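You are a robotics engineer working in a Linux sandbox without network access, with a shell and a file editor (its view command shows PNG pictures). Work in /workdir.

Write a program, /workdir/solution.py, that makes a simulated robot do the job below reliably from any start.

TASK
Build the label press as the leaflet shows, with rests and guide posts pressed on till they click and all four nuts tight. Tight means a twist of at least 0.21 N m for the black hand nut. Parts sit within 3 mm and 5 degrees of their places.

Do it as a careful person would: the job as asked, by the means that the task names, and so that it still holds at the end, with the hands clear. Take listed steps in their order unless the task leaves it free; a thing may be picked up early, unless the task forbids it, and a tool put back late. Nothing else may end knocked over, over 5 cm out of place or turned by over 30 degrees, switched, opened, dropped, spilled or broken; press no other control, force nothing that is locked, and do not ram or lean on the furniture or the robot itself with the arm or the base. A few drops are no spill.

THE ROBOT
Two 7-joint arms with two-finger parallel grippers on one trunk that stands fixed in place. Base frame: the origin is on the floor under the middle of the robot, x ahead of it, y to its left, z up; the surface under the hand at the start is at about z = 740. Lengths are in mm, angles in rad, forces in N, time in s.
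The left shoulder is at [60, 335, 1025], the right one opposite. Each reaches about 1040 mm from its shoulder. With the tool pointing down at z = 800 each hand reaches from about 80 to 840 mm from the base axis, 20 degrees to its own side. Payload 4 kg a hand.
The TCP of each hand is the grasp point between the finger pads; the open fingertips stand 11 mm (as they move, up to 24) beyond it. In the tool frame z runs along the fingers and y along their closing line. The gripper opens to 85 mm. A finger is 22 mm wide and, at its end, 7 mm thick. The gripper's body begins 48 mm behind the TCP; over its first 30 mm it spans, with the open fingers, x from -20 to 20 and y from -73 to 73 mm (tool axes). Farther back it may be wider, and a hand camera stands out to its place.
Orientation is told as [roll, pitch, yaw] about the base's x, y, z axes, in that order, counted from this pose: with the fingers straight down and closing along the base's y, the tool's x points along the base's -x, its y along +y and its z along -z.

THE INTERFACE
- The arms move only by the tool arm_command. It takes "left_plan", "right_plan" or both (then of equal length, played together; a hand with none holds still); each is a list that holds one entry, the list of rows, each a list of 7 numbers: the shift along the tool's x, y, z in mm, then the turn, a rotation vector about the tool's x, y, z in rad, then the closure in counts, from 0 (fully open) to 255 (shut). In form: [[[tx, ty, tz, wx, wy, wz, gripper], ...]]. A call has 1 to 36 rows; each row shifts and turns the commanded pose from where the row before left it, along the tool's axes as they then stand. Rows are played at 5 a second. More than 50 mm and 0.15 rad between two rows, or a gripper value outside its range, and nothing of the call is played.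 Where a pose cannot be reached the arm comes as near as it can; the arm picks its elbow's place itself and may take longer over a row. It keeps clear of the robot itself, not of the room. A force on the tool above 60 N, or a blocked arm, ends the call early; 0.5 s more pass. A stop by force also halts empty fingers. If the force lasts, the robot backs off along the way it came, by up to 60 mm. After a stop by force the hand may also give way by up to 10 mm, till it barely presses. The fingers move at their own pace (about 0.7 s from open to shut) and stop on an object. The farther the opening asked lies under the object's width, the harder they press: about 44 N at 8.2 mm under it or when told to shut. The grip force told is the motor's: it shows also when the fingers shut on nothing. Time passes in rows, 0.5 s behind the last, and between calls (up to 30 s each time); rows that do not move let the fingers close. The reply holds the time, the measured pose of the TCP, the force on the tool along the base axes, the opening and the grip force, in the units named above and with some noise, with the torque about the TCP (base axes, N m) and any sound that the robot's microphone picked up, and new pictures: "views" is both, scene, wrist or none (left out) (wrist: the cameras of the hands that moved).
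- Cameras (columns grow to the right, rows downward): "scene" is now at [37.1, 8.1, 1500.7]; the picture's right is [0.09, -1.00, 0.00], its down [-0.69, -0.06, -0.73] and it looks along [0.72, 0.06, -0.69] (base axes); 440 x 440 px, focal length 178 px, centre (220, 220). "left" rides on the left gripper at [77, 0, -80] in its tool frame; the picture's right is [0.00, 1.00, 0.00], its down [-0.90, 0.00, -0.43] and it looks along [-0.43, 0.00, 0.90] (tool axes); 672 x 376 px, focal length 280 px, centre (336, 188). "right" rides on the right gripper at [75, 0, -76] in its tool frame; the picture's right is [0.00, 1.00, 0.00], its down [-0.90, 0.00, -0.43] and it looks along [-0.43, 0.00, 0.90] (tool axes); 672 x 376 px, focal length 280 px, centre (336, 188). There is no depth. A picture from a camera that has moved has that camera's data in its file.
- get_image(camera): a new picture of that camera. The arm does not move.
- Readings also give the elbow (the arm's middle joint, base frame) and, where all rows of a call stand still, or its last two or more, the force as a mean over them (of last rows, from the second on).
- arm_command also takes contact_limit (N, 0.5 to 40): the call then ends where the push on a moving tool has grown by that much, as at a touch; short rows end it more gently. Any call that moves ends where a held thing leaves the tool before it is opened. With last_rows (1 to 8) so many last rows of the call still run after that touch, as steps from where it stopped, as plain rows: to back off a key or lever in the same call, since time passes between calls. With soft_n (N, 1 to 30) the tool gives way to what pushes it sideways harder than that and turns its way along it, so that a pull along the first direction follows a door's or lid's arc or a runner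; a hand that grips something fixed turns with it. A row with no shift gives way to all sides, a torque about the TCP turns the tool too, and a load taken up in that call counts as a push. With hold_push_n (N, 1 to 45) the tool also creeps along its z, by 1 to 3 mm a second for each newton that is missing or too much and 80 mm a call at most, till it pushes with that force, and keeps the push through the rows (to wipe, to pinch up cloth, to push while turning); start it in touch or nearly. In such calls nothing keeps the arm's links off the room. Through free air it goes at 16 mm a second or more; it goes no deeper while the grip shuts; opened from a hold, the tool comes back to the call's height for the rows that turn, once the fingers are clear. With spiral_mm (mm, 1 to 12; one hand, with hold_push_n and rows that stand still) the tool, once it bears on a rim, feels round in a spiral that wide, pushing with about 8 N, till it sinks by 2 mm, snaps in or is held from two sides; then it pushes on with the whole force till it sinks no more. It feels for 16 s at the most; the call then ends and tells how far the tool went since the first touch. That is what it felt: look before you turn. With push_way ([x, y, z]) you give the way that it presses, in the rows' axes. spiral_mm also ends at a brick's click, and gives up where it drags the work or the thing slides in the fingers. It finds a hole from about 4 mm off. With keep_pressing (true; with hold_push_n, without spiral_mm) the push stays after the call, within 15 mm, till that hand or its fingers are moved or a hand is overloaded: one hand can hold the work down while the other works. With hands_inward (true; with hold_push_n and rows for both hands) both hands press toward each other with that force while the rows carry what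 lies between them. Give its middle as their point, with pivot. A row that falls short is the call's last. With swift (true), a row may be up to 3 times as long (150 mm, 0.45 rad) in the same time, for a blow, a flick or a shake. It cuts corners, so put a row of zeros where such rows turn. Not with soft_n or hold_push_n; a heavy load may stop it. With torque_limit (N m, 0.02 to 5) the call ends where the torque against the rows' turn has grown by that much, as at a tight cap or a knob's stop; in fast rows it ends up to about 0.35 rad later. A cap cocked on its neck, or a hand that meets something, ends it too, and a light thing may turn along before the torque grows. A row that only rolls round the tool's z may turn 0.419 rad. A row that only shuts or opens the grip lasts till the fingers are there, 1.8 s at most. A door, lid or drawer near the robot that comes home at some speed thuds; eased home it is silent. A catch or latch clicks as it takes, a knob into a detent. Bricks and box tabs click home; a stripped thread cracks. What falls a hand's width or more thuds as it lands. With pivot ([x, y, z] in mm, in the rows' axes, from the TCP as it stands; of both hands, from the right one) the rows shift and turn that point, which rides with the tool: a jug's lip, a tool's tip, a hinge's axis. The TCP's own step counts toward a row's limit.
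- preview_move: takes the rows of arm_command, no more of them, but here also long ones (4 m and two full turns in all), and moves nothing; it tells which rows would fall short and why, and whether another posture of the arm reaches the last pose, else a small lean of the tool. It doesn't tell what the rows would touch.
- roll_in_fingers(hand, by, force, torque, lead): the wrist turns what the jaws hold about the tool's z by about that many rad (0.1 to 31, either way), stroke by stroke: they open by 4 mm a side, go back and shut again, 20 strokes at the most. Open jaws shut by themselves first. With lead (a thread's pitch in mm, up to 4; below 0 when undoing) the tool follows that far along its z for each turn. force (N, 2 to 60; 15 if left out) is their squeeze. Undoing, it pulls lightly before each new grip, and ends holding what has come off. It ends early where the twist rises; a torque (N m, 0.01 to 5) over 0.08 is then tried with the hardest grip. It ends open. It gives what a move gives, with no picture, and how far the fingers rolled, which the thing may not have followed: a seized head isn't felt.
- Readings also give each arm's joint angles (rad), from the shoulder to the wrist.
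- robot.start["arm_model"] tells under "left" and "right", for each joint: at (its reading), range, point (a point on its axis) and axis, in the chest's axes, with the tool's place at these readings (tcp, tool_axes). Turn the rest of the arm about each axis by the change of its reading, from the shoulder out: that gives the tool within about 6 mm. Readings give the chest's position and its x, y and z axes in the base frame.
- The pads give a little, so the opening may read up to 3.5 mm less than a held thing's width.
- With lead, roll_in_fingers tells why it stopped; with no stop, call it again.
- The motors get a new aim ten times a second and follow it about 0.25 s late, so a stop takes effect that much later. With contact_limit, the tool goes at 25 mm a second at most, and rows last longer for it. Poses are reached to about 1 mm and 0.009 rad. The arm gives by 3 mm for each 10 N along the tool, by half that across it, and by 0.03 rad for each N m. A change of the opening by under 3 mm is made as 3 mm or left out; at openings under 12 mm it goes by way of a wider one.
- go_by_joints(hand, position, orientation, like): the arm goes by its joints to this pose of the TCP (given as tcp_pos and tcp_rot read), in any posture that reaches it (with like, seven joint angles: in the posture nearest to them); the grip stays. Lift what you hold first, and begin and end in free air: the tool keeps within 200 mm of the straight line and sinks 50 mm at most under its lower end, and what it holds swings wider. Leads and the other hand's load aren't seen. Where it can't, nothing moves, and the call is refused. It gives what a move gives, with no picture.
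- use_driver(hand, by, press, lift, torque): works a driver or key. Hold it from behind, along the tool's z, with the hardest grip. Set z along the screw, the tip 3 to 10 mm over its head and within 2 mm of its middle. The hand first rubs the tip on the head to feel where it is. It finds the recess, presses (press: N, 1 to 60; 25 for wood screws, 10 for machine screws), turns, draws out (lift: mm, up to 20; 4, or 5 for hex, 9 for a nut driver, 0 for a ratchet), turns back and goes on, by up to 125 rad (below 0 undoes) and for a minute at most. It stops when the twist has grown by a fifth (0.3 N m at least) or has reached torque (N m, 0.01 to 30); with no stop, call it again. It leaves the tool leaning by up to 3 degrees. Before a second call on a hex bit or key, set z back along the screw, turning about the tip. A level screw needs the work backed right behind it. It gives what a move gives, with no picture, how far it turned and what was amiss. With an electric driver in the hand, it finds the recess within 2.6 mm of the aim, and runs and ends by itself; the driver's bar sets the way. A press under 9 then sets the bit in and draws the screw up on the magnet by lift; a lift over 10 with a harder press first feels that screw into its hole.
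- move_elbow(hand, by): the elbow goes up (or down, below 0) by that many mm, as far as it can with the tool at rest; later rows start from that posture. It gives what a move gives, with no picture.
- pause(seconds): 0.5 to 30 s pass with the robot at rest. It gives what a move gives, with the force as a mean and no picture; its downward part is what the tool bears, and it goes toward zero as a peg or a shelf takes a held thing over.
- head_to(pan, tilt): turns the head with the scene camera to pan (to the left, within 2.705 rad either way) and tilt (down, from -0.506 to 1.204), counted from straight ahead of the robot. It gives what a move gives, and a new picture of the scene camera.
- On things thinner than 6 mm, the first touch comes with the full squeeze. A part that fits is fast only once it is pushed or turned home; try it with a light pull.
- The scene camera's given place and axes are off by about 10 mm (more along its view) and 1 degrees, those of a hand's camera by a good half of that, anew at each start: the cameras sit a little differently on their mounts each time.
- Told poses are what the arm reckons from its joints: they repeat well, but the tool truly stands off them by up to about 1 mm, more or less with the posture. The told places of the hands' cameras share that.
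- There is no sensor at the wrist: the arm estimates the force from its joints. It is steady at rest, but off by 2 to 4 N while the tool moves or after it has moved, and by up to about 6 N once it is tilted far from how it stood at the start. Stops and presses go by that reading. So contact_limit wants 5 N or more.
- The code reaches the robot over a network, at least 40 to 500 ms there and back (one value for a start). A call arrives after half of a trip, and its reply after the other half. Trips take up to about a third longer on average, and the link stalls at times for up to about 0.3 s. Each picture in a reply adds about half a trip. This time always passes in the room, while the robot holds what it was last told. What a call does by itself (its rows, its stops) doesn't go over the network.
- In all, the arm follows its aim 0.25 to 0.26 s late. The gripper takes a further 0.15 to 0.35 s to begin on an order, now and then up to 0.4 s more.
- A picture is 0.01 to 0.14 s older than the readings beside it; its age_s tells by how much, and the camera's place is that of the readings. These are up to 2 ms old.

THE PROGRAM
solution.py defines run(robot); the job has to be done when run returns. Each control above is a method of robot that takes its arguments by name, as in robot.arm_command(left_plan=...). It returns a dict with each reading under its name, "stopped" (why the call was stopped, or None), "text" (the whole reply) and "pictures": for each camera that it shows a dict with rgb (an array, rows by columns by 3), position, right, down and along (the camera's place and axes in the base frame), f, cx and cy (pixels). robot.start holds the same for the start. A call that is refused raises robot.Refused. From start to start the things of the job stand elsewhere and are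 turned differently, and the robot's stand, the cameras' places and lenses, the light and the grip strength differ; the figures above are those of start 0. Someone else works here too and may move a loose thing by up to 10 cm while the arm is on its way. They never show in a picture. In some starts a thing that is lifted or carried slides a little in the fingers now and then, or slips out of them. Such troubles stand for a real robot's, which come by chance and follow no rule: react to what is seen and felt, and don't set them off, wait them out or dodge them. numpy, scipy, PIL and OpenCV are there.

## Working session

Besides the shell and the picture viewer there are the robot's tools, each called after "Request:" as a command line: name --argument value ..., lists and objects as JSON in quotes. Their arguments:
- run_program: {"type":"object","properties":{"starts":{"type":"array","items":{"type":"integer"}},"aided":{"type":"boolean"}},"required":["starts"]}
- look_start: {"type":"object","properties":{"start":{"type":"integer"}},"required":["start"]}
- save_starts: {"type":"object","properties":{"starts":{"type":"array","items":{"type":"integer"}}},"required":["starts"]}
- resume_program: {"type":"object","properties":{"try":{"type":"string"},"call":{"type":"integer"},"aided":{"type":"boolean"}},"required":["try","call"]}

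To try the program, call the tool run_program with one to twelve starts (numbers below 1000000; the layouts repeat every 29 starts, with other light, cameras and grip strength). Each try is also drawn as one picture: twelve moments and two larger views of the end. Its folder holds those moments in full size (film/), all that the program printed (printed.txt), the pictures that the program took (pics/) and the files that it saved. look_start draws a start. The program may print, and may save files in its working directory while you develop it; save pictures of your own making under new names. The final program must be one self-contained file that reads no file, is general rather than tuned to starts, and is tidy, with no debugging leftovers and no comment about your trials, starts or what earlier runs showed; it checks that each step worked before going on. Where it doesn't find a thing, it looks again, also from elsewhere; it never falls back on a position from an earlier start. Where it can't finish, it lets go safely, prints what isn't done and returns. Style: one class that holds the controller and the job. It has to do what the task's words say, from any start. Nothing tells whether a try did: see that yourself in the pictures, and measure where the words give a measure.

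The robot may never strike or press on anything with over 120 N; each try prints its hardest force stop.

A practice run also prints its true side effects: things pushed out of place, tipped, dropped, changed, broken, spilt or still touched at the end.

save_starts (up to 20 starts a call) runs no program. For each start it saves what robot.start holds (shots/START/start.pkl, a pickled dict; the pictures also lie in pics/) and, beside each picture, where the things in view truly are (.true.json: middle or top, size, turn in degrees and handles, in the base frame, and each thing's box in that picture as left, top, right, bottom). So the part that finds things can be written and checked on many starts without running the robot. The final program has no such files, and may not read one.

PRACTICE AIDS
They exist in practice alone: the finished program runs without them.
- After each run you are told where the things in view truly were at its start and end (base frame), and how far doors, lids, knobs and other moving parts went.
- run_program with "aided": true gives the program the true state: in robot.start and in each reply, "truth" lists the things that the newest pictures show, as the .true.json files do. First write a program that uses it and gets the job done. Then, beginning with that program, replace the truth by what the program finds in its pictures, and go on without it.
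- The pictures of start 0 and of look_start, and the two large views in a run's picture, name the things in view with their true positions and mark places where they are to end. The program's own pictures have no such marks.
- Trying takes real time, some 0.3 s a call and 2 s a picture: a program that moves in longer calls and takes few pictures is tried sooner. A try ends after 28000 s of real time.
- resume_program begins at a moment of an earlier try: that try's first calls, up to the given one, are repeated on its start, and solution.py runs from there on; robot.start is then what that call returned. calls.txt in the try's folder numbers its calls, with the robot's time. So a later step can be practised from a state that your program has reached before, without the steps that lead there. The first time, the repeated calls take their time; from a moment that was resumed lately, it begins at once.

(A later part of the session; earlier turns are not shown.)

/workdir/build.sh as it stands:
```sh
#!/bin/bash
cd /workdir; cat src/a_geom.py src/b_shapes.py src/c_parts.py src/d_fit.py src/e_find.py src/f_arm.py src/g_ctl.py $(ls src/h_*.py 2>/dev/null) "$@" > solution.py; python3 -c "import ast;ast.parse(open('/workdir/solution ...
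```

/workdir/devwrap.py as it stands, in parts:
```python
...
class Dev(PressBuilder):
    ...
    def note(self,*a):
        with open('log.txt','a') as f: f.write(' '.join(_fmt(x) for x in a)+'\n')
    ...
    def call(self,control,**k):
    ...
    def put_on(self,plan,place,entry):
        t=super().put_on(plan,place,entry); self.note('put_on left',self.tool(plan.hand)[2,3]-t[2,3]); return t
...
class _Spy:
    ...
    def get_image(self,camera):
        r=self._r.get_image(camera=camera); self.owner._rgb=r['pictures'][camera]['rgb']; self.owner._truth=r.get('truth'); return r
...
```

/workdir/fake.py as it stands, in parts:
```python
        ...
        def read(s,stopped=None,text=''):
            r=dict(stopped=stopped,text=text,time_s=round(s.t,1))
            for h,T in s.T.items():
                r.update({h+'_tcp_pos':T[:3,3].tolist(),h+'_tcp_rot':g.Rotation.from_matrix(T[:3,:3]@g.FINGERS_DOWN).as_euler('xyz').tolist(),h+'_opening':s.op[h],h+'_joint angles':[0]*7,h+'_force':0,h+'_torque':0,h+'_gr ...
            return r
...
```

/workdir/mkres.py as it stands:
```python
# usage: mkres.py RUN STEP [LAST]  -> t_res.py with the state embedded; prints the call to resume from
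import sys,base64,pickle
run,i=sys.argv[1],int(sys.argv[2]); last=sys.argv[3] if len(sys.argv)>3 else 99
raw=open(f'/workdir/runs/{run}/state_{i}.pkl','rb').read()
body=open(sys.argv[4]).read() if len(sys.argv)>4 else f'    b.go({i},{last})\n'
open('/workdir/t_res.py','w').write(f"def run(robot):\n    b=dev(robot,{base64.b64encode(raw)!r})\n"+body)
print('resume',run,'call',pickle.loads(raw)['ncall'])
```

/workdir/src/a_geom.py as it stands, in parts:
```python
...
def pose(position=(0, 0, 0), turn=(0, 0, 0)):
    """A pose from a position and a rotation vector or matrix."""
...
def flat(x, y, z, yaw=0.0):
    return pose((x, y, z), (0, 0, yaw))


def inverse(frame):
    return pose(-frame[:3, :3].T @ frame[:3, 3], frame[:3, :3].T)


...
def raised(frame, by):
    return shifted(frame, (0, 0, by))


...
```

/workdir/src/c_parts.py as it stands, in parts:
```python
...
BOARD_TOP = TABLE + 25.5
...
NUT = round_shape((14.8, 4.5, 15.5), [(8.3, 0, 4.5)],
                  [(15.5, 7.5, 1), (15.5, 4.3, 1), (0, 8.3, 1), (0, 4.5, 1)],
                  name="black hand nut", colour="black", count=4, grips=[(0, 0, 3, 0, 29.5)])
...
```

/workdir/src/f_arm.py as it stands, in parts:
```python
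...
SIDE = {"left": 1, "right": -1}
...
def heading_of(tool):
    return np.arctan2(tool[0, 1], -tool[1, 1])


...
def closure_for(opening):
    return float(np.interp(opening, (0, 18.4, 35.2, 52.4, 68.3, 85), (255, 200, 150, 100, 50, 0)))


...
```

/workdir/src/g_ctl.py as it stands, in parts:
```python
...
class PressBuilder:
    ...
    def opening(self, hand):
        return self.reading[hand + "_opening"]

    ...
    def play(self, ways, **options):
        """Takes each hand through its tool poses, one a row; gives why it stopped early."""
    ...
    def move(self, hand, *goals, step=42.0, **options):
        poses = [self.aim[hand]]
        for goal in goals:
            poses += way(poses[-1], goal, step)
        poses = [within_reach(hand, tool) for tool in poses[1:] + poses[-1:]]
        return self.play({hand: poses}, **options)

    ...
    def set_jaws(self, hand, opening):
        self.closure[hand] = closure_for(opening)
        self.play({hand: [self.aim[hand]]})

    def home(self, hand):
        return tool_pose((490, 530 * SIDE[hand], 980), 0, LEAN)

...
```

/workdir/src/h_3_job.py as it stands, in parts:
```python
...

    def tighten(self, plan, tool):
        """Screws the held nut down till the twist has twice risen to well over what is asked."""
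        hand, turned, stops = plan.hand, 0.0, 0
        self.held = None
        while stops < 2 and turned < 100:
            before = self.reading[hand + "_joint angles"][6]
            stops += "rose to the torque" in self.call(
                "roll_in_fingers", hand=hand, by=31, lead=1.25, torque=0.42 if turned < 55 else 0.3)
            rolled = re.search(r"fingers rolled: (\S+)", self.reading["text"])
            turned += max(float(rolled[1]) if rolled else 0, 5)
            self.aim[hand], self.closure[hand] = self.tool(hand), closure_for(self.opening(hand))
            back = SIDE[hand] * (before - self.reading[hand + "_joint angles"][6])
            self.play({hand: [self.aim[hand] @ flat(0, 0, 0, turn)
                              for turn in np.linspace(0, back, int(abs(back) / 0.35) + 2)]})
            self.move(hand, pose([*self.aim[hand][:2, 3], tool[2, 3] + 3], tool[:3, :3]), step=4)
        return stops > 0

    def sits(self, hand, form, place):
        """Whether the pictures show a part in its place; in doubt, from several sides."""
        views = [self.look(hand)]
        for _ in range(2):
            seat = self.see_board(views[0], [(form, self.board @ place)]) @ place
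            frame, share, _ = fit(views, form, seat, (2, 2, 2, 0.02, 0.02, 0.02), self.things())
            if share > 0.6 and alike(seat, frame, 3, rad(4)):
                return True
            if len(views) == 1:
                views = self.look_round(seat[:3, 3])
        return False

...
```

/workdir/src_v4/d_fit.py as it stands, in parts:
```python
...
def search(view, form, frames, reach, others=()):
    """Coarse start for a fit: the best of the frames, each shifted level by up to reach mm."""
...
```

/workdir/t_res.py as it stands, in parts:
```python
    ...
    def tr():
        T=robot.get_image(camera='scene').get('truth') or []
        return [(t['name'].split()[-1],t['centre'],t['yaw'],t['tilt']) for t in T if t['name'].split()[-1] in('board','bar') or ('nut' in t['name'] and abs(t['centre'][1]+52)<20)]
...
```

```bash
cd /workdir && cp body_roll.txt body.txt; sed -i "s/    rep('start')//" body.txt; python3 - <<'E'
import re
s=open('/workdir/body.txt').read()
s=s[:s.index('    def tr():')]
s+='''    def tr():
        T=robot.get_image(camera='scene').get('truth') or []
        return [(t['centre'],t['yaw'],t['tilt']) for t in T if t['name'].split()[-1] in('board',) or ('nut' in t['name'] and abs(t['centre'][1]+52)<20)]
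    def rep(tag):
        r=b.reading; b.note('REP',tag,r['time_s'],r[h+'_tcp_pos'],'hd %.0f'%np.degrees(heading_of(b.tool(h))),r[h+'_force'],b.opening(h),(r['stopped'] or '')[:60],r['text'][-32:].replace('\\n',' '),tr())
    rng=np.random.default_rng(1); place=pose((68,-55,39.5)); R=b.tool(h)[:3,:3]; home=np.array([675.3,-53,833.5])
    for p in b.parts:
        if p.form is NUT and p.frame is not None and p.frame[1,3]>-350: part=p
    part.frame=None
    def back(xyz):
        b.aim[h]=b.tool(h); b.closure[h]=closure_for(b.opening(h)); d=heading_of(pose(turn=R))-heading_of(b.aim[h])
        b.play({h:[b.aim[h]@flat(0,0,0,-t) for t in np.linspace(0,d,int(abs(d)/0.35)+2)]}); b.move(h,pose(xyz,R),step=4)
    for k in range(14):
        b.held=None; b.aim[h]=b.tool(h)
        if k%2==0:
            b.set_jaws(h,40); b.move(h,pose((*home[:2],home[2]+7),R),step=4); rep('released')
        s=b.call('roll_in_fingers',hand=h,by=9,lead=1.25,torque=0.42); rep('new' if k%2==0 else 'old')
        if 'limit' in s: break
        back(home+(0,0,6)); b.call('roll_in_fingers',hand=h,by=-12,lead=-1.25); rep('undone')
        b.aim[h]=b.tool(h); b.set_jaws(h,42); back(home+(0,0,7)+R@(rng.uniform(-2.2,2.2),0,0)); b.set_jaws(h,0)
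        plan=SimpleNamespace(hand=h,part=part,width=29.5,opening=45,goal_turn=np.eye(4),held=inverse(b.tool(h))@flat(*home[:2],BOARD_TOP+39.5+7))
        b.held=plan; b.move(h,raised(b.aim[h],16),step=4); rep('lifted')
        tool=b.put_on(plan,place,11.5); home[:2]=(tool@plan.held)[:2,3]; b.note('REP ecc',plan.held[:3,3],'left',b.tool(h)[2,3]-tool[2,3],home)
'''
open('/workdir/body.txt','w').write(s)
E
python3 mkres.py 021_start120 15 15 body.txt && ./build.sh devwrap.py t_res.py
```

```text
resume 021_start120 call 601
```

Request:
resume_program --try "021_start120" --call 611 --aided true

```text
start 120: the program ran to its end; ended at 3116 s after 231 calls; force stops 0; side effects: sp nut1 is still touched; picture: runs/029_start120/film.png
truly, at the start (base frame, mm): press board middle [800.0, 19.0, 776.0], turned -96.0 degrees; white platen middle [585.0, 222.0, 745.0], turned -111.0 degrees; hinge bar middle [871.0, -330.0, 759.0], turned -87.0 degrees; printing screen middle [784.0, 298.0, 750.0], turned -92.0 degrees; brass strip middle [581.0, 22.0, 745.0], turned -90.0 degrees; blue bearing block middle [761.0, -219.0, 750.0], turned -89.0 degrees; yellow bearing top middle [759.0, -313.0, 747.0], turned -93.0 degrees; blue bearing block middle [716.0, -269.0, 750.0], turned -97.0 degrees; yellow bearing top middle [739.0, -393.0, 747.0], turned -62.0 degrees; red rubber rest middle [541.0, 306.0, 746.0], turned -79.0 degrees; red rubber rest middle [577.0, 362.0, 746.0], turned -83.0 degrees; white guide post middle [621.0, 134.0, 755.0], turned -81.0 degrees; white guide post middle [700.0, -175.0, 755.0], turned -94.0 degrees; black hand nut middle [645.0, -202.0, 748.0], turned -112.0 degrees; black hand nut middle [570.0, -215.0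, 748.0], turned -117.0 degrees; black hand nut middle [543.0, -296.0, 748.0], turned -85.0 degrees
truly, at the end (base frame, mm): press board middle [607.0, 1.0, 776.0], turned -89.0 degrees; hinge bar middle [680.0, 1.0, 799.0], turned -89.0 degrees; printing screen middle [597.0, 1.0, 788.0], turned -89.0 degrees; brass strip middle [675.0, 1.0, 801.0], turned -89.0 degrees; yellow bearing top middle [691.0, 113.0, 793.0], turned 91.0 degrees; blue bearing block middle [694.0, -110.0, 776.0], turned -90.0 degrees; yellow bearing top middle [694.0, -110.0, 793.0], turned 90.0 degrees; black hand nut middle [714.0, -110.0, 808.0], turned -160.0 degrees; black hand nut middle [676.0, -54.0, 821.0], turned 60.0 degrees; black hand nut middle [712.0, 114.0, 808.0], turned 121.0 degrees; black hand nut middle [586.0, -403.0, 748.0], turned -63.0 degrees; leaflet middle [1066.0, 14.0, 873.0], turned -85.0 degrees
```

```bash
cd /workdir; d=$(ls -d runs/* | tail -1); echo $d; grep "^REP" $d/log.txt | cut -c5-230
```

```text
runs/029_start120
released 1787.80 [675.7, -52.6, 840.9] hd 30 [-0.4, -2.6, 1.4] 39.60   head pan, tilt: [-0.038, 0.855] [([607.0, 1.0, 776.0], -89.0, 0), ([675.0, -54.0, 821.0], -115.0, 0)]
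new 1824.60 [675.4, -53.2, 839.9] hd -125 [-0.5, -1.7, 1.0] 44.80  fingers rolled: 9.006 strokes: 4 [([607.0, 1.0, 776.0], -89.0, 0), ([675.0, -54.0, 820.0], 90.0, 0)]
undone 1870.60 [676.0, -52.3, 846.9] hd -160 [-0.7, -2.2, 0.3] 30.00 it has come off its thread and is still held off its thread and is still held [([607.0, 1.0, 776.0], -89.0, 0), ([676.0, -53.0, 827.0], -101.0, 0)]
lifted 1879.50 [675.2, -55.6, 858.1] hd -137 [-0.7, -0.9, -0.5] 29.60   head pan, tilt: [-0.038, 0.855] [([607.0, 1.0, 776.0], -89.0, 0), ([676.0, -55.0, 833.0], -102.0, 0)]
ecc [-1.19  0.74 34.9 ] left 7.32 [675.52 -53.63 833.5 ]
old 1919.50 [675.8, -53.9, 844.7] hd 67 [-1.9, -2.5, 1.7] 44.40  fingers rolled: 9.006 strokes: 4 [([607.0, 1.0, 776.0], -89.0, 0), ([675.0, -54.0, 820.0], 105.0, 0)]
undone 1964.10 [675.4, -54.1, 846.0] hd -160 [-1.1, -2.3, -0.4] 28.90 it has come off its thread and is still held off its thread and is still held [([607.0, 1.0, 776.0], -89.0, 0), ([675.0, -54.0, 826.0], -85.0, 1)]
lifted 1972.50 [675.0, -56.2, 857.4] hd -136 [-0.5, -0.7, -0.1] 29.60   head pan, tilt: [-0.038, 0.855] [([607.0, 1.0, 776.0], -89.0, 0), ([675.0, -56.0, 833.0], -85.0, 0)]
ecc [-0.43  0.18 34.71] left 6.47 [675.67 -53.71 833.5 ]
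released 1978.30 [675.1, -54.3, 843.7] hd -136 [-0.5, -1.7, 1.5] 39.20   head pan, tilt: [-0.038, 0.855] [([607.0, 1.0, 776.0], -89.0, 0), ([675.0, -54.0, 821.0], -85.0, 0)]
new 2014.40 [675.3, -55.0, 840.5] hd 69 [-0.1, -0.8, 2.1] 44.00  fingers rolled: 9.006 strokes: 4 [([607.0, 1.0, 776.0], -89.0, 0), ([675.0, -54.0, 820.0], 116.0, 0)]
undone 2059.30 [676.2, -54.0, 847.1] hd -160 [-0.8, -0.4, -0.5] 29.60 it has come off its thread and is still held off its thread and is still held [([607.0, 1.0, 776.0], -89.0, 0), ([676.0, -54.0, 827.0], -75.0, 1)]
lifted 2069.20 [675.6, -56.5, 858.8] hd -137 [-0.4, -1.0, 0.9] 30.00   head pan, tilt: [-0.038, 0.855] [([607.0, 1.0, 776.0], -89.0, 0), ([676.0, -56.0, 833.0], -77.0, 0)]
ecc [-0.79 -0.05 36.08] left 6.62 [675.83 -53.53 833.5 ]
old 2108.80 [675.8, -53.2, 845.2] hd 67 [-0.3, -1.8, 0.3] 44.80  fingers rolled: 9.006 strokes: 4 [([607.0, 1.0, 776.0], -89.0, 0), ([675.0, -53.0, 820.0], 126.0, 0)]
undone 2153.20 [675.3, -53.1, 847.2] hd -160 [-1.7, -1.8, 1.3] 29.60 it has come off its thread and is still held off its thread and is still held [([607.0, 1.0, 776.0], -89.0, 0), ([675.0, -53.0, 826.0], -63.0, 0)]
lifted 2162.20 [675.1, -55.2, 858.9] hd -136 [-1.7, -1.2, 1.4] 28.90   head pan, tilt: [-0.038, 0.855] [([607.0, 1.0, 776.0], -89.0, 0), ([676.0, -54.0, 833.0], -61.0, 0)]
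ecc [-1.57  0.26 36.02] left 6.82 [675.81 -53.49 833.5 ]
released 2167.80 [674.2, -54.3, 845.2] hd -136 [-0.1, -1.6, 1.4] 40.00   head pan, tilt: [-0.038, 0.855] [([607.0, 1.0, 776.0], -89.0, 0), ([675.0, -54.0, 821.0], -61.0, 0)]
new 2204.00 [675.5, -54.1, 843.3] hd 69 [-1.2, -0.7, 0.7] 44.00  fingers rolled: 9.006 strokes: 4 [([607.0, 1.0, 776.0], -89.0, 0), ([675.0, -54.0, 820.0], 143.0, 0)]
undone 2248.60 [676.4, -52.9, 847.3] hd -160 [-1.4, -1.0, 0.0] 29.60 it has come off its thread and is still held off its thread and is still held [([607.0, 1.0, 776.0], -89.0, 0), ([676.0, -53.0, 826.0], -49.0, 0)]
lifted 2259.00 [675.5, -55.5, 859.1] hd -137 [-1.2, -1.4, 0.0] 30.00   head pan, tilt: [-0.038, 0.855] [([607.0, 1.0, 776.0], -89.0, 0), ([675.0, -56.0, 833.0], -51.0, 0)]
ecc [-0.48  0.47 35.37] left 7.03 [675.69 -53.51 833.5 ]
old 2298.40 [675.5, -53.9, 844.5] hd 67 [-0.4, -1.4, -0.5] 44.80  fingers rolled: 9.006 strokes: 4 [([607.0, 1.0, 776.0], -89.0, 0), ([675.0, -54.0, 820.0], 152.0, 0)]
undone 2343.40 [676.6, -53.6, 846.2] hd -160 [-1.8, -2.5, -0.6] 30.00 it has come off its thread and is still held off its thread and is still held [([607.0, 1.0, 776.0], -89.0, 0), ([676.0, -54.0, 827.0], -38.0, 0)]
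lifted 2352.60 [675.7, -56.2, 857.6] hd -137 [-1.0, -1.0, 0.0] 29.60   head pan, tilt: [-0.038, 0.855] [([607.0, 1.0, 776.0], -89.0, 0), ([676.0, -56.0, 833.0], -38.0, 0)]
ecc [-0.58  0.38 34.84] left 6.92 [675.77 -53.63 833.5 ]
released 2358.30 [675.4, -53.5, 845.2] hd -136 [-2.5, -0.9, 1.6] 39.20   head pan, tilt: [-0.038, 0.855] [([607.0, 1.0, 776.0], -89.0, 0), ([675.0, -54.0, 821.0], -38.0, 0)]
new 2394.20 [675.7, -53.8, 840.6] hd 68 [-0.3, -1.7, 0.3] 44.00  fingers rolled: 9.006 strokes: 4 [([607.0, 1.0, 776.0], -89.0, 0), ([675.0, -54.0, 820.0], 172.0, 0)]
undone 2439.10 [675.8, -54.4, 847.2] hd -159 [1.3, -2.0, 0.4] 29.20 it has come off its thread and is still held off its thread and is still held [([607.0, 1.0, 776.0], -89.0, 0), ([676.0, -54.0, 826.0], -22.0, 0)]
lifted 2448.30 [675.5, -56.1, 858.9] hd -137 [-1.4, -3.3, 0.7] 29.60   head pan, tilt: [-0.038, 0.855] [([607.0, 1.0, 776.0], -89.0, 0), ([676.0, -56.0, 833.0], -25.0, 0)]
ecc [-0.94  0.07 35.55] left 6.99 [675.7  -53.64 833.5 ]
old 2487.60 [675.5, -54.0, 845.1] hd 68 [-1.2, -1.1, -0.3] 44.40  fingers rolled: 9.006 strokes: 4 [([607.0, 1.0, 776.0], -89.0, 0), ([675.0, -53.0, 820.0], 176.0, 0)]
undone 2532.50 [675.6, -53.8, 848.3] hd -160 [-0.9, -0.6, 0.6] 29.60 it has come off its thread and is still held off its thread and is still held [([607.0, 1.0, 776.0], -89.0, 0), ([676.0, -54.0, 827.0], -15.0, 0)]
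lifted 2541.80 [674.8, -56.3, 859.1] hd -137 [-0.9, -1.7, 0.1] 30.00   head pan, tilt: [-0.038, 0.855] [([607.0, 1.0, 776.0], -89.0, 0), ([676.0, -55.0, 833.0], -17.0, 0)]
ecc [-2.15  0.31 36.36] left 6.79 [675.76 -53.66 833.5 ]
released 2548.20 [674.3, -55.0, 847.3] hd -136 [-0.6, -2.6, 1.1] 39.60   head pan, tilt: [-0.038, 0.855] [([607.0, 1.0, 776.0], -89.0, 0), ([675.0, -54.0, 821.0], -17.0, 0)]
new 2585.10 [675.8, -53.4, 844.4] hd 69 [-0.8, -1.7, 0.5] 44.80  fingers rolled: 9.006 strokes: 4 [([607.0, 1.0, 776.0], -89.0, 0), ([675.0, -54.0, 820.0], -172.0, 0)]
undone 2629.80 [675.0, -53.9, 848.2] hd -159 [-1.5, -1.3, 0.1] 29.60 it has come off its thread and is still held off its thread and is still held [([607.0, 1.0, 776.0], -89.0, 0), ([675.0, -54.0, 827.0], -2.0, 0)]
lifted 2639.30 [675.0, -56.7, 859.1] hd -136 [-0.5, -1.2, 0.2] 29.20   head pan, tilt: [-0.038, 0.855] [([607.0, 1.0, 776.0], -89.0, 0), ([676.0, -56.0, 833.0], 0.0, 0)]
ecc [-1.64  0.13 36.55] left 6.79 [675.77 -53.7  833.5 ]
old 2678.90 [675.1, -54.5, 845.2] hd 68 [-0.9, -1.1, 1.2] 44.00  fingers rolled: 9.006 strokes: 4 [([607.0, 1.0, 776.0], -89.0, 0), ([675.0, -54.0, 820.0], -156.0, 0)]
undone 2723.70 [675.2, -54.4, 847.5] hd -160 [-1.2, -0.7, 1.1] 29.60 it has come off its thread and is still held off its thread and is still held [([607.0, 1.0, 776.0], -89.0, 0), ([676.0, -54.0, 827.0], 13.0, 0)]
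lifted 2732.60 [674.9, -56.9, 858.9] hd -136 [-1.2, -2.3, -0.7] 30.00   head pan, tilt: [-0.038, 0.855] [([607.0, 1.0, 776.0], -89.0, 0), ([676.0, -56.0, 833.0], 10.0, 0)]
ecc [-1.54 -0.08 35.69] left 6.48 [675.8  -53.75 833.5 ]
released 2738.80 [674.4, -54.5, 846.7] hd -136 [-0.9, -1.8, 1.4] 39.60   head pan, tilt: [-0.038, 0.855] [([607.0, 1.0, 776.0], -89.0, 0), ([675.0, -53.0, 821.0], 10.0, 0)]
new 2774.70 [676.0, -52.8, 844.9] hd 69 [-1.0, -2.7, 0.2] 44.80  fingers rolled: 9.006 strokes: 4 [([607.0, 1.0, 776.0], -89.0, 0), ([675.0, -54.0, 820.0], -146.0, 0)]
undone 2819.20 [675.6, -53.8, 847.3] hd -160 [-0.6, -1.0, 0.1] 30.00 it has come off its thread and is still held off its thread and is still held [([607.0, 1.0, 776.0], -89.0, 0), ([676.0, -54.0, 827.0], 24.0, 0)]
lifted 2827.80 [675.3, -56.2, 859.3] hd -136 [-1.2, -1.5, -0.5] 29.60   head pan, tilt: [-0.038, 0.855] [([607.0, 1.0, 776.0], -89.0, 0), ([676.0, -55.0, 833.0], 25.0, 0)]
ecc [-1.15  0.09 36.21] left 6.90 [675.93 -53.81 833.5 ]
old 2867.70 [675.4, -54.5, 845.7] hd 68 [-0.8, -1.6, 0.7] 44.00  fingers rolled: 9.006 strokes: 4 [([607.0, 1.0, 776.0], -89.0, 0), ([675.0, -54.0, 820.0], -129.0, 0)]
undone 2912.80 [676.3, -54.4, 846.0] hd -160 [-1.9, -1.8, 0.7] 29.20 it has come off its thread and is still held off its thread and is still held [([607.0, 1.0, 776.0], -89.0, 0), ([676.0, -54.0, 826.0], 38.0, 1)]
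lifted 2922.20 [675.7, -57.1, 857.1] hd -136 [-0.7, -1.5, 0.7] 29.60   head pan, tilt: [-0.038, 0.855] [([607.0, 1.0, 776.0], -89.0, 0), ([676.0, -56.0, 832.0], 34.0, 0)]
ecc [-1.7   0.07 35.23] left 7.02 [675.98 -53.87 833.5 ]
released 2928.50 [674.8, -54.9, 846.4] hd -136 [-1.6, -1.6, 1.4] 39.20   head pan, tilt: [-0.038, 0.855] [([607.0, 1.0, 776.0], -90.0, 0), ([675.0, -54.0, 821.0], 34.0, 0)]
new 2964.50 [675.8, -54.1, 843.7] hd 68 [-0.7, -1.5, 0.2] 44.40  fingers rolled: 9.006 strokes: 4 [([607.0, 1.0, 776.0], -90.0, 0), ([675.0, -54.0, 820.0], -124.0, 0)]
undone 3009.10 [675.6, -54.6, 846.6] hd -160 [-0.8, -2.6, -0.5] 29.60 it has come off its thread and is still held off its thread and is still held [([607.0, 1.0, 776.0], -90.0, 0), ([676.0, -55.0, 827.0], 45.0, 0)]
lifted 3017.70 [675.0, -56.7, 858.4] hd -136 [-0.4, -0.5, -0.8] 30.00   head pan, tilt: [-0.038, 0.855] [([607.0, 1.0, 776.0], -90.0, 0), ([676.0, -56.0, 833.0], 43.0, 0)]
ecc [-1.53  0.12 35.  ] left 7.10 [675.81 -53.82 833.5 ]
old 3057.60 [676.1, -54.1, 843.0] hd 68 [-1.9, -1.8, 0.4] 44.80  fingers rolled: 9.006 strokes: 4 [([607.0, 1.0, 776.0], -90.0, 0), ([675.0, -54.0, 820.0], -112.0, 0)]
undone 3102.40 [675.2, -53.9, 846.5] hd -160 [-1.2, -1.6, 0.3] 29.60 it has come off its thread and is still held off its thread and is still held [([607.0, 1.0, 776.0], -89.0, 0), ([675.0, -54.0, 826.0], 59.0, 0)]
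lifted 3112.10 [675.0, -56.2, 858.0] hd -137 [-1.1, -0.9, -0.5] 29.20   head pan, tilt: [-0.038, 0.855] [([607.0, 1.0, 776.0], -89.0, 0), ([675.0, -56.0, 832.0], 60.0, 0)]
ecc [-1.2   0.33 35.59] left 6.89 [675.83 -53.64 833.5 ]
```

```bash
cd /workdir && python3 - <<'E'
from dev import sub
s=open('/workdir/src/h_3_job.py').read()
a=s.index('    def tighten('); b=s.index('    def sits(')
new='''    def tighten(self, plan, tool):
        """Lets the nut settle on its stud and centres the hand on it. Then screws it down till
        the twist has twice risen to well over what is asked."""
        hand, turned, stops = plan.hand, 0.0, 0
        centred = pose([*(tool @ plan.held)[:2, 3], tool[2, 3] + 3], tool[:3, :3])
        self.held = None
        self.set_jaws(hand, plan.width + 14)
        self.move(hand, raised(centred, 3), step=4)
        while stops < 2 and turned < 100:
            before = self.reading[hand + "_joint angles"][6]
            stops += "rose to the torque" in self.call(
                "roll_in_fingers", hand=hand, by=31, lead=1.25, torque=0.42 if turned < 55 else 0.3)
            rolled = re.search(r"fingers rolled: (\\S+)", self.reading["text"])
            turned += max(float(rolled[1]) if rolled else 0, 5)
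            self.aim[hand] = self.tool(hand)
            self.set_jaws(hand, plan.width + 14)
            back = SIDE[hand] * (before - self.reading[hand + "_joint angles"][6])
            self.play({hand: [self.aim[hand] @ flat(0, 0, 0, turn)
                              for turn in np.linspace(0, back, int(abs(back) / 0.35) + 2)]})
            self.move(hand, centred, step=4)
        return stops > 0

'''
open('/workdir/src/h_3_job.py','w').write(s[:a]+new+s[b:])
E
python3 ev.py 021_start118 60; cat m22.py m23.py m26.py
```

```text
INJECT red rubber rest row 28 of 29
closely rest v26 at 670,-30 -> <670.4 -32.0 769.7 | -9.9 26.1 71.0>  TRUE [([670.0, -29.0, 775.0], -100.0, 29)]
stand_up red rubber rest <670.4 -32.0 769.7 | -9.9 26.1 71.0>
put_down red rubber rest <610.0 325.0 744.2 | -9.9 26.1 158.4> left w 17.92 tool <602.6 324.7 768.8 | -179.6 -11.8 0.1>
closely rest v32 at 612,326 -> <612.4 324.9 740.0 | 0.0 0.0 -96.8>  TRUE [([612.0, 324.0, 746.0], -12.0, 0)]
INJECT white guide post row 11 of 15
closely post v42 at 852,72 -> None  TRUE None
closely post v46 at 722,128 -> <719.8 128.3 765.5 | 0.0 0.0 158.9>  TRUE [([719.0, 128.0, 782.0], -131.0, 0)]
INJECT white guide post row 13 of 16
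closely post v56 at 681,-84 -> <688.6 -79.8 765.5 | -0.0 0.0 102.8>  TRUE [([688.0, -81.0, 782.0], -119.0, 0)]
put_down brass strip <560.0 275.0 740.0 | 0.0 0.0 -180.0> right w 19 tool <560.3 270.7 769.9 | 179.9 -24.9 89.8>
picked False
closely block v73 at 798,-162 -> <807.8 -168.3 740.0 | 0.0 0.0 154.5>  TRUE [([807.0, -169.0, 750.0], -115.0, 0)]
INJECT hinge bar row 6 of 25
closely bar v83 at 826,-220 -> <820.7 -261.0 748.0 | 0.2 21.3 -3.7>  TRUE [([826.0, -262.0, 765.0], -94.0, 22)]
INJECT yellow bearing top row 12 of 32
closely top v93 at 722,-195 -> <732.4 -194.6 740.0 | -0.0 0.0 -6.7>  TRUE [([732.0, -195.0, 747.0], -97.0, 0)]
INJECT black hand nut row 14 of 20
closely nut v106 at 710,-86 -> <694.1 -171.2 743.0 | -17.7 -12.1 -56.2>  TRUE [([696.0, -167.0, 748.0], 51.0, 180)]
stand_up black hand nut <694.1 -171.2 743.0 | -17.7 -12.1 -56.2>
put_down black hand nut <635.0 -375.0 743.0 | -17.7 -12.1 -123.2> right w 29.57 tool <638.8 -375.9 771.3 | 179.7 -0.2 -0.4>
closely nut v112 at 640,-375 -> <640.6 -375.2 755.5 | 180.0 0.0 165.6>  TRUE [([640.0, -376.0, 748.0], -15.0, 180)]
stand_up black hand nut <640.6 -375.2 755.5 | 180.0 0.0 165.6>
put_down black hand nut <635.0 -350.0 754.8 | -90.0 44.4 -90.0> right w 29.55 tool <621.1 -350.0 763.1 | 179.7 -65.1 0.2>
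closely nut v118 at 644,-350 -> None  TRUE [([642.0, -350.0, 754.0], 90.0, 90)]
closely nut v128 at 710,-82 -> None  TRUE None
closely nut v134 at 708,80 -> None  TRUE None
closely nut v140 at 885,303 -> None  TRUE None
TROUBLE step 11 RuntimeError('a black hand nut cannot be found')
closely nut v148 at 645,-350 -> <635.0 -349.3 754.8 | 90.0 -25.8 89.8>  TRUE [([642.0, -350.0, 754.0], 90.0, 90)]
stand_up black hand nut <635.0 -349.3 754.8 | 90.0 -25.8 89.8>
put_down black hand nut <635.0 -350.0 754.8 | 90.0 -25.8 90.0> right w 29.56 tool <645.1 -349.9 772.9 | -179.9 0.1 0.1>
closely nut v154 at 645,-350 -> <635.2 -349.4 754.8 | 90.0 20.7 89.7>  TRUE [([642.0, -350.0, 754.0], 90.0, 90)]
stand_up black hand nut <635.2 -349.4 754.8 | 90.0 20.7 89.7>
put_down black hand nut <635.0 -350.0 754.8 | 90.0 20.7 90.0> right w 29.56 tool <644.4 -350.5 773.7 | 179.7 0.0 -0.2>
closely nut v160 at 644,-351 -> <634.5 -350.4 754.8 | 90.0 44.8 89.8>  TRUE [([641.0, -351.0, 754.0], 90.0, 90)]
stand_up black hand nut <634.5 -350.4 754.8 | 90.0 44.8 89.8>
put_down black hand nut <635.0 -350.0 754.8 | 90.0 44.8 90.0> right w 29.56 tool <645.2 -350.4 774.1 | -179.7 0.1 -0.0>
closely nut v166 at 644,-350 -> None  TRUE [([642.0, -350.0, 754.0], 90.0, 90)]
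closely nut v175 at 668,-111 -> None  TRUE [([611.0, -178.0, 748.0], -93.0, 0)]
closely nut v180 at 710,-84 -> None  TRUE None
closely nut v185 at 672,111 -> None  TRUE None
closely nut v190 at 710,88 -> None  TRUE None
closely nut v196 at 886,294 -> None  TRUE None
TROUBLE step 11 RuntimeError('a black hand nut cannot be found')
# the fallen-part detector on all close looks with truth
import sys,re,time
exec(open('/workdir/dev.py').read())
def events(pattern):
    out=[]
    for f in sorted(glob.glob(f'/workdir/runs/{pattern}/log.txt')):
        run=f.split('/')[-2]; seen=[]
        for l in open(f):
            m=re.match(r'closely (.*) \[\s*(\S+)\s+(\S+)\s+(\S+?)\s*\] views (\d+) -> (.*) cpu',l)
            if not m: continue
            name,p,n=m[1],np.array([float(m[2]),float(m[3]),float(m[4])]),int(m[5])
            D=pickle.load(open(f'/workdir/runs/{run}/view_{n+1}.pkl','rb'))
            known=[F[:3,3]+F[:3,:3]@middle_of(FORMS[k]) for k,F in D['world']+[(k,D['board']@P) for k,P in D['fitted']] if k==name]
            T=[t for t in D.get('truth') or [] if t['name']==name and norm(np.array(t['centre'][:2])-p[:2])<70 and all(norm(k-t['centre'])>20 for k in known)]
            t=T[0] if T else None
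            key=(name,t and t['tilt']//20,*(np.array(t['centre'] if t else p)//25).astype(int))
            if key in seen or (not t and sum(k[0]==name and k[1] is None for k in seen)>=3): continue
            seen.append(key); out.append((run,n,name,p,t))
    return out
def things_of(v): return [(BOARD,v.board)]+[(FORMS[k],F) for k,F in v.world]+[(FORMS[k],v.board@P) for k,P in v.fitted]
def one(e):
    run,n,name,p,t=e; views=[rv(run,n+k) for k in range(4)]; form=FORMS[name]; t0=time.process_time()
    F=detect_fallen(views,form,p,things_of(views[0])); dt=time.process_time()-t0
    s=f'{run} v{n} {name.split()[-1]:6s} true {t and (t["centre"],t["tilt"])} '
    if F is None: return (t is None),s+f'None {dt:.0f}s',F
    sh=fit(views,form,F,[1e-3]*6,things_of(views[0]),(1.5,))[1]
    mid=carry(F,(surface_of(form).min(0)+surface_of(form).max(0))/2); tl=np.degrees(tilt_of(F))
    ok=t is not None and norm(mid-t['centre'])<4 and (abs(tl-t['tilt'])<8 or (form is PLATEN or form is STRIP) and abs(180-tl-t['tilt'])<8)
    return ok,s+f'got {mid.round()} tilt {tl:.0f} share {sh:.2f} {dt:.0f}s',F
if __name__=='__main__':
    from multiprocessing import Pool
    cv2.setNumThreads(1)
    E=[e for e in events(sys.argv[1]) if len(sys.argv)<3 or re.search(sys.argv[2],f'{e[0]} v{e[1]} {e[2]}')]
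    with Pool(2) as P: R=P.map(one,E,1)
    for ok,s,F in R:
        if not ok or len(sys.argv)>3: print('ok ' if ok else 'BAD',s)
    print(sum(r[0] for r in R),'of',len(R),'min share',sorted(float(r[1].split('share ')[1][:4]) for r in R if r[0] and 'share' in r[1])[:8])
import sys
exec(open('/workdir/m22.py').read().split("if __name__")[0])
ims=[]
for a in sys.argv[1:]:
    run,n=a.split(':'); n=int(n); run=run if '_' in run else '019_start'+run
    e=[e for e in events(run) if e[1]==n][0]; _,_,name,p,t=e; form=FORMS[name]
    views=[rv(run,n+k) for k in range(4)]; th=things_of(views[0])
    R=likely_poses(views,form,p,th); F=detect_fallen(views,form,p,th)
    c=t['centre'] if t else p; r=max(25,1.7*radius_of(form))
    for v in views: ims.append(zoom(v,c,r,220,[(form,F)] if F is not None else []))
    for k in (0,2):
        v=SimpleNamespace(**vars(views[k])); v.rgb=np.dstack([(stray_colour(v,form,th)*160).astype(np.uint8)]*3)
        ims.append(zoom(v,c,r,220,[(form,R[0])] if R else []))
sheet(ims,6)
import sys
exec(open('/workdir/m22.py').read().split("if __name__")[0])
run,n=sys.argv[1].split(':'); n=int(n); run=run if '_' in run else '019_start'+run
e=[e for e in events(run) if e[1]==n][0]; _,_,name,p,t=e; form=FORMS[name]; print(t)
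views=[rv(run,n+k) for k in range(4)]; th=things_of(views[0])
_f=fit
def fit(views,form,start,*a,**k):
    F,sh,c=_f(views,form,start,*a,**k)
    print(start[:3,3].round(),np.degrees(turn_of(start)).round(),'->',F[:3,3].round(1),np.degrees(turn_of(F)).round(1),'%.2f %.0f low %.1f'%(sh,c,lowest(form,F)),[x[0].name for x in th if overlap((form,F),x)]); return F,sh,c
print(detect_fallen(views,form,p,th))
```

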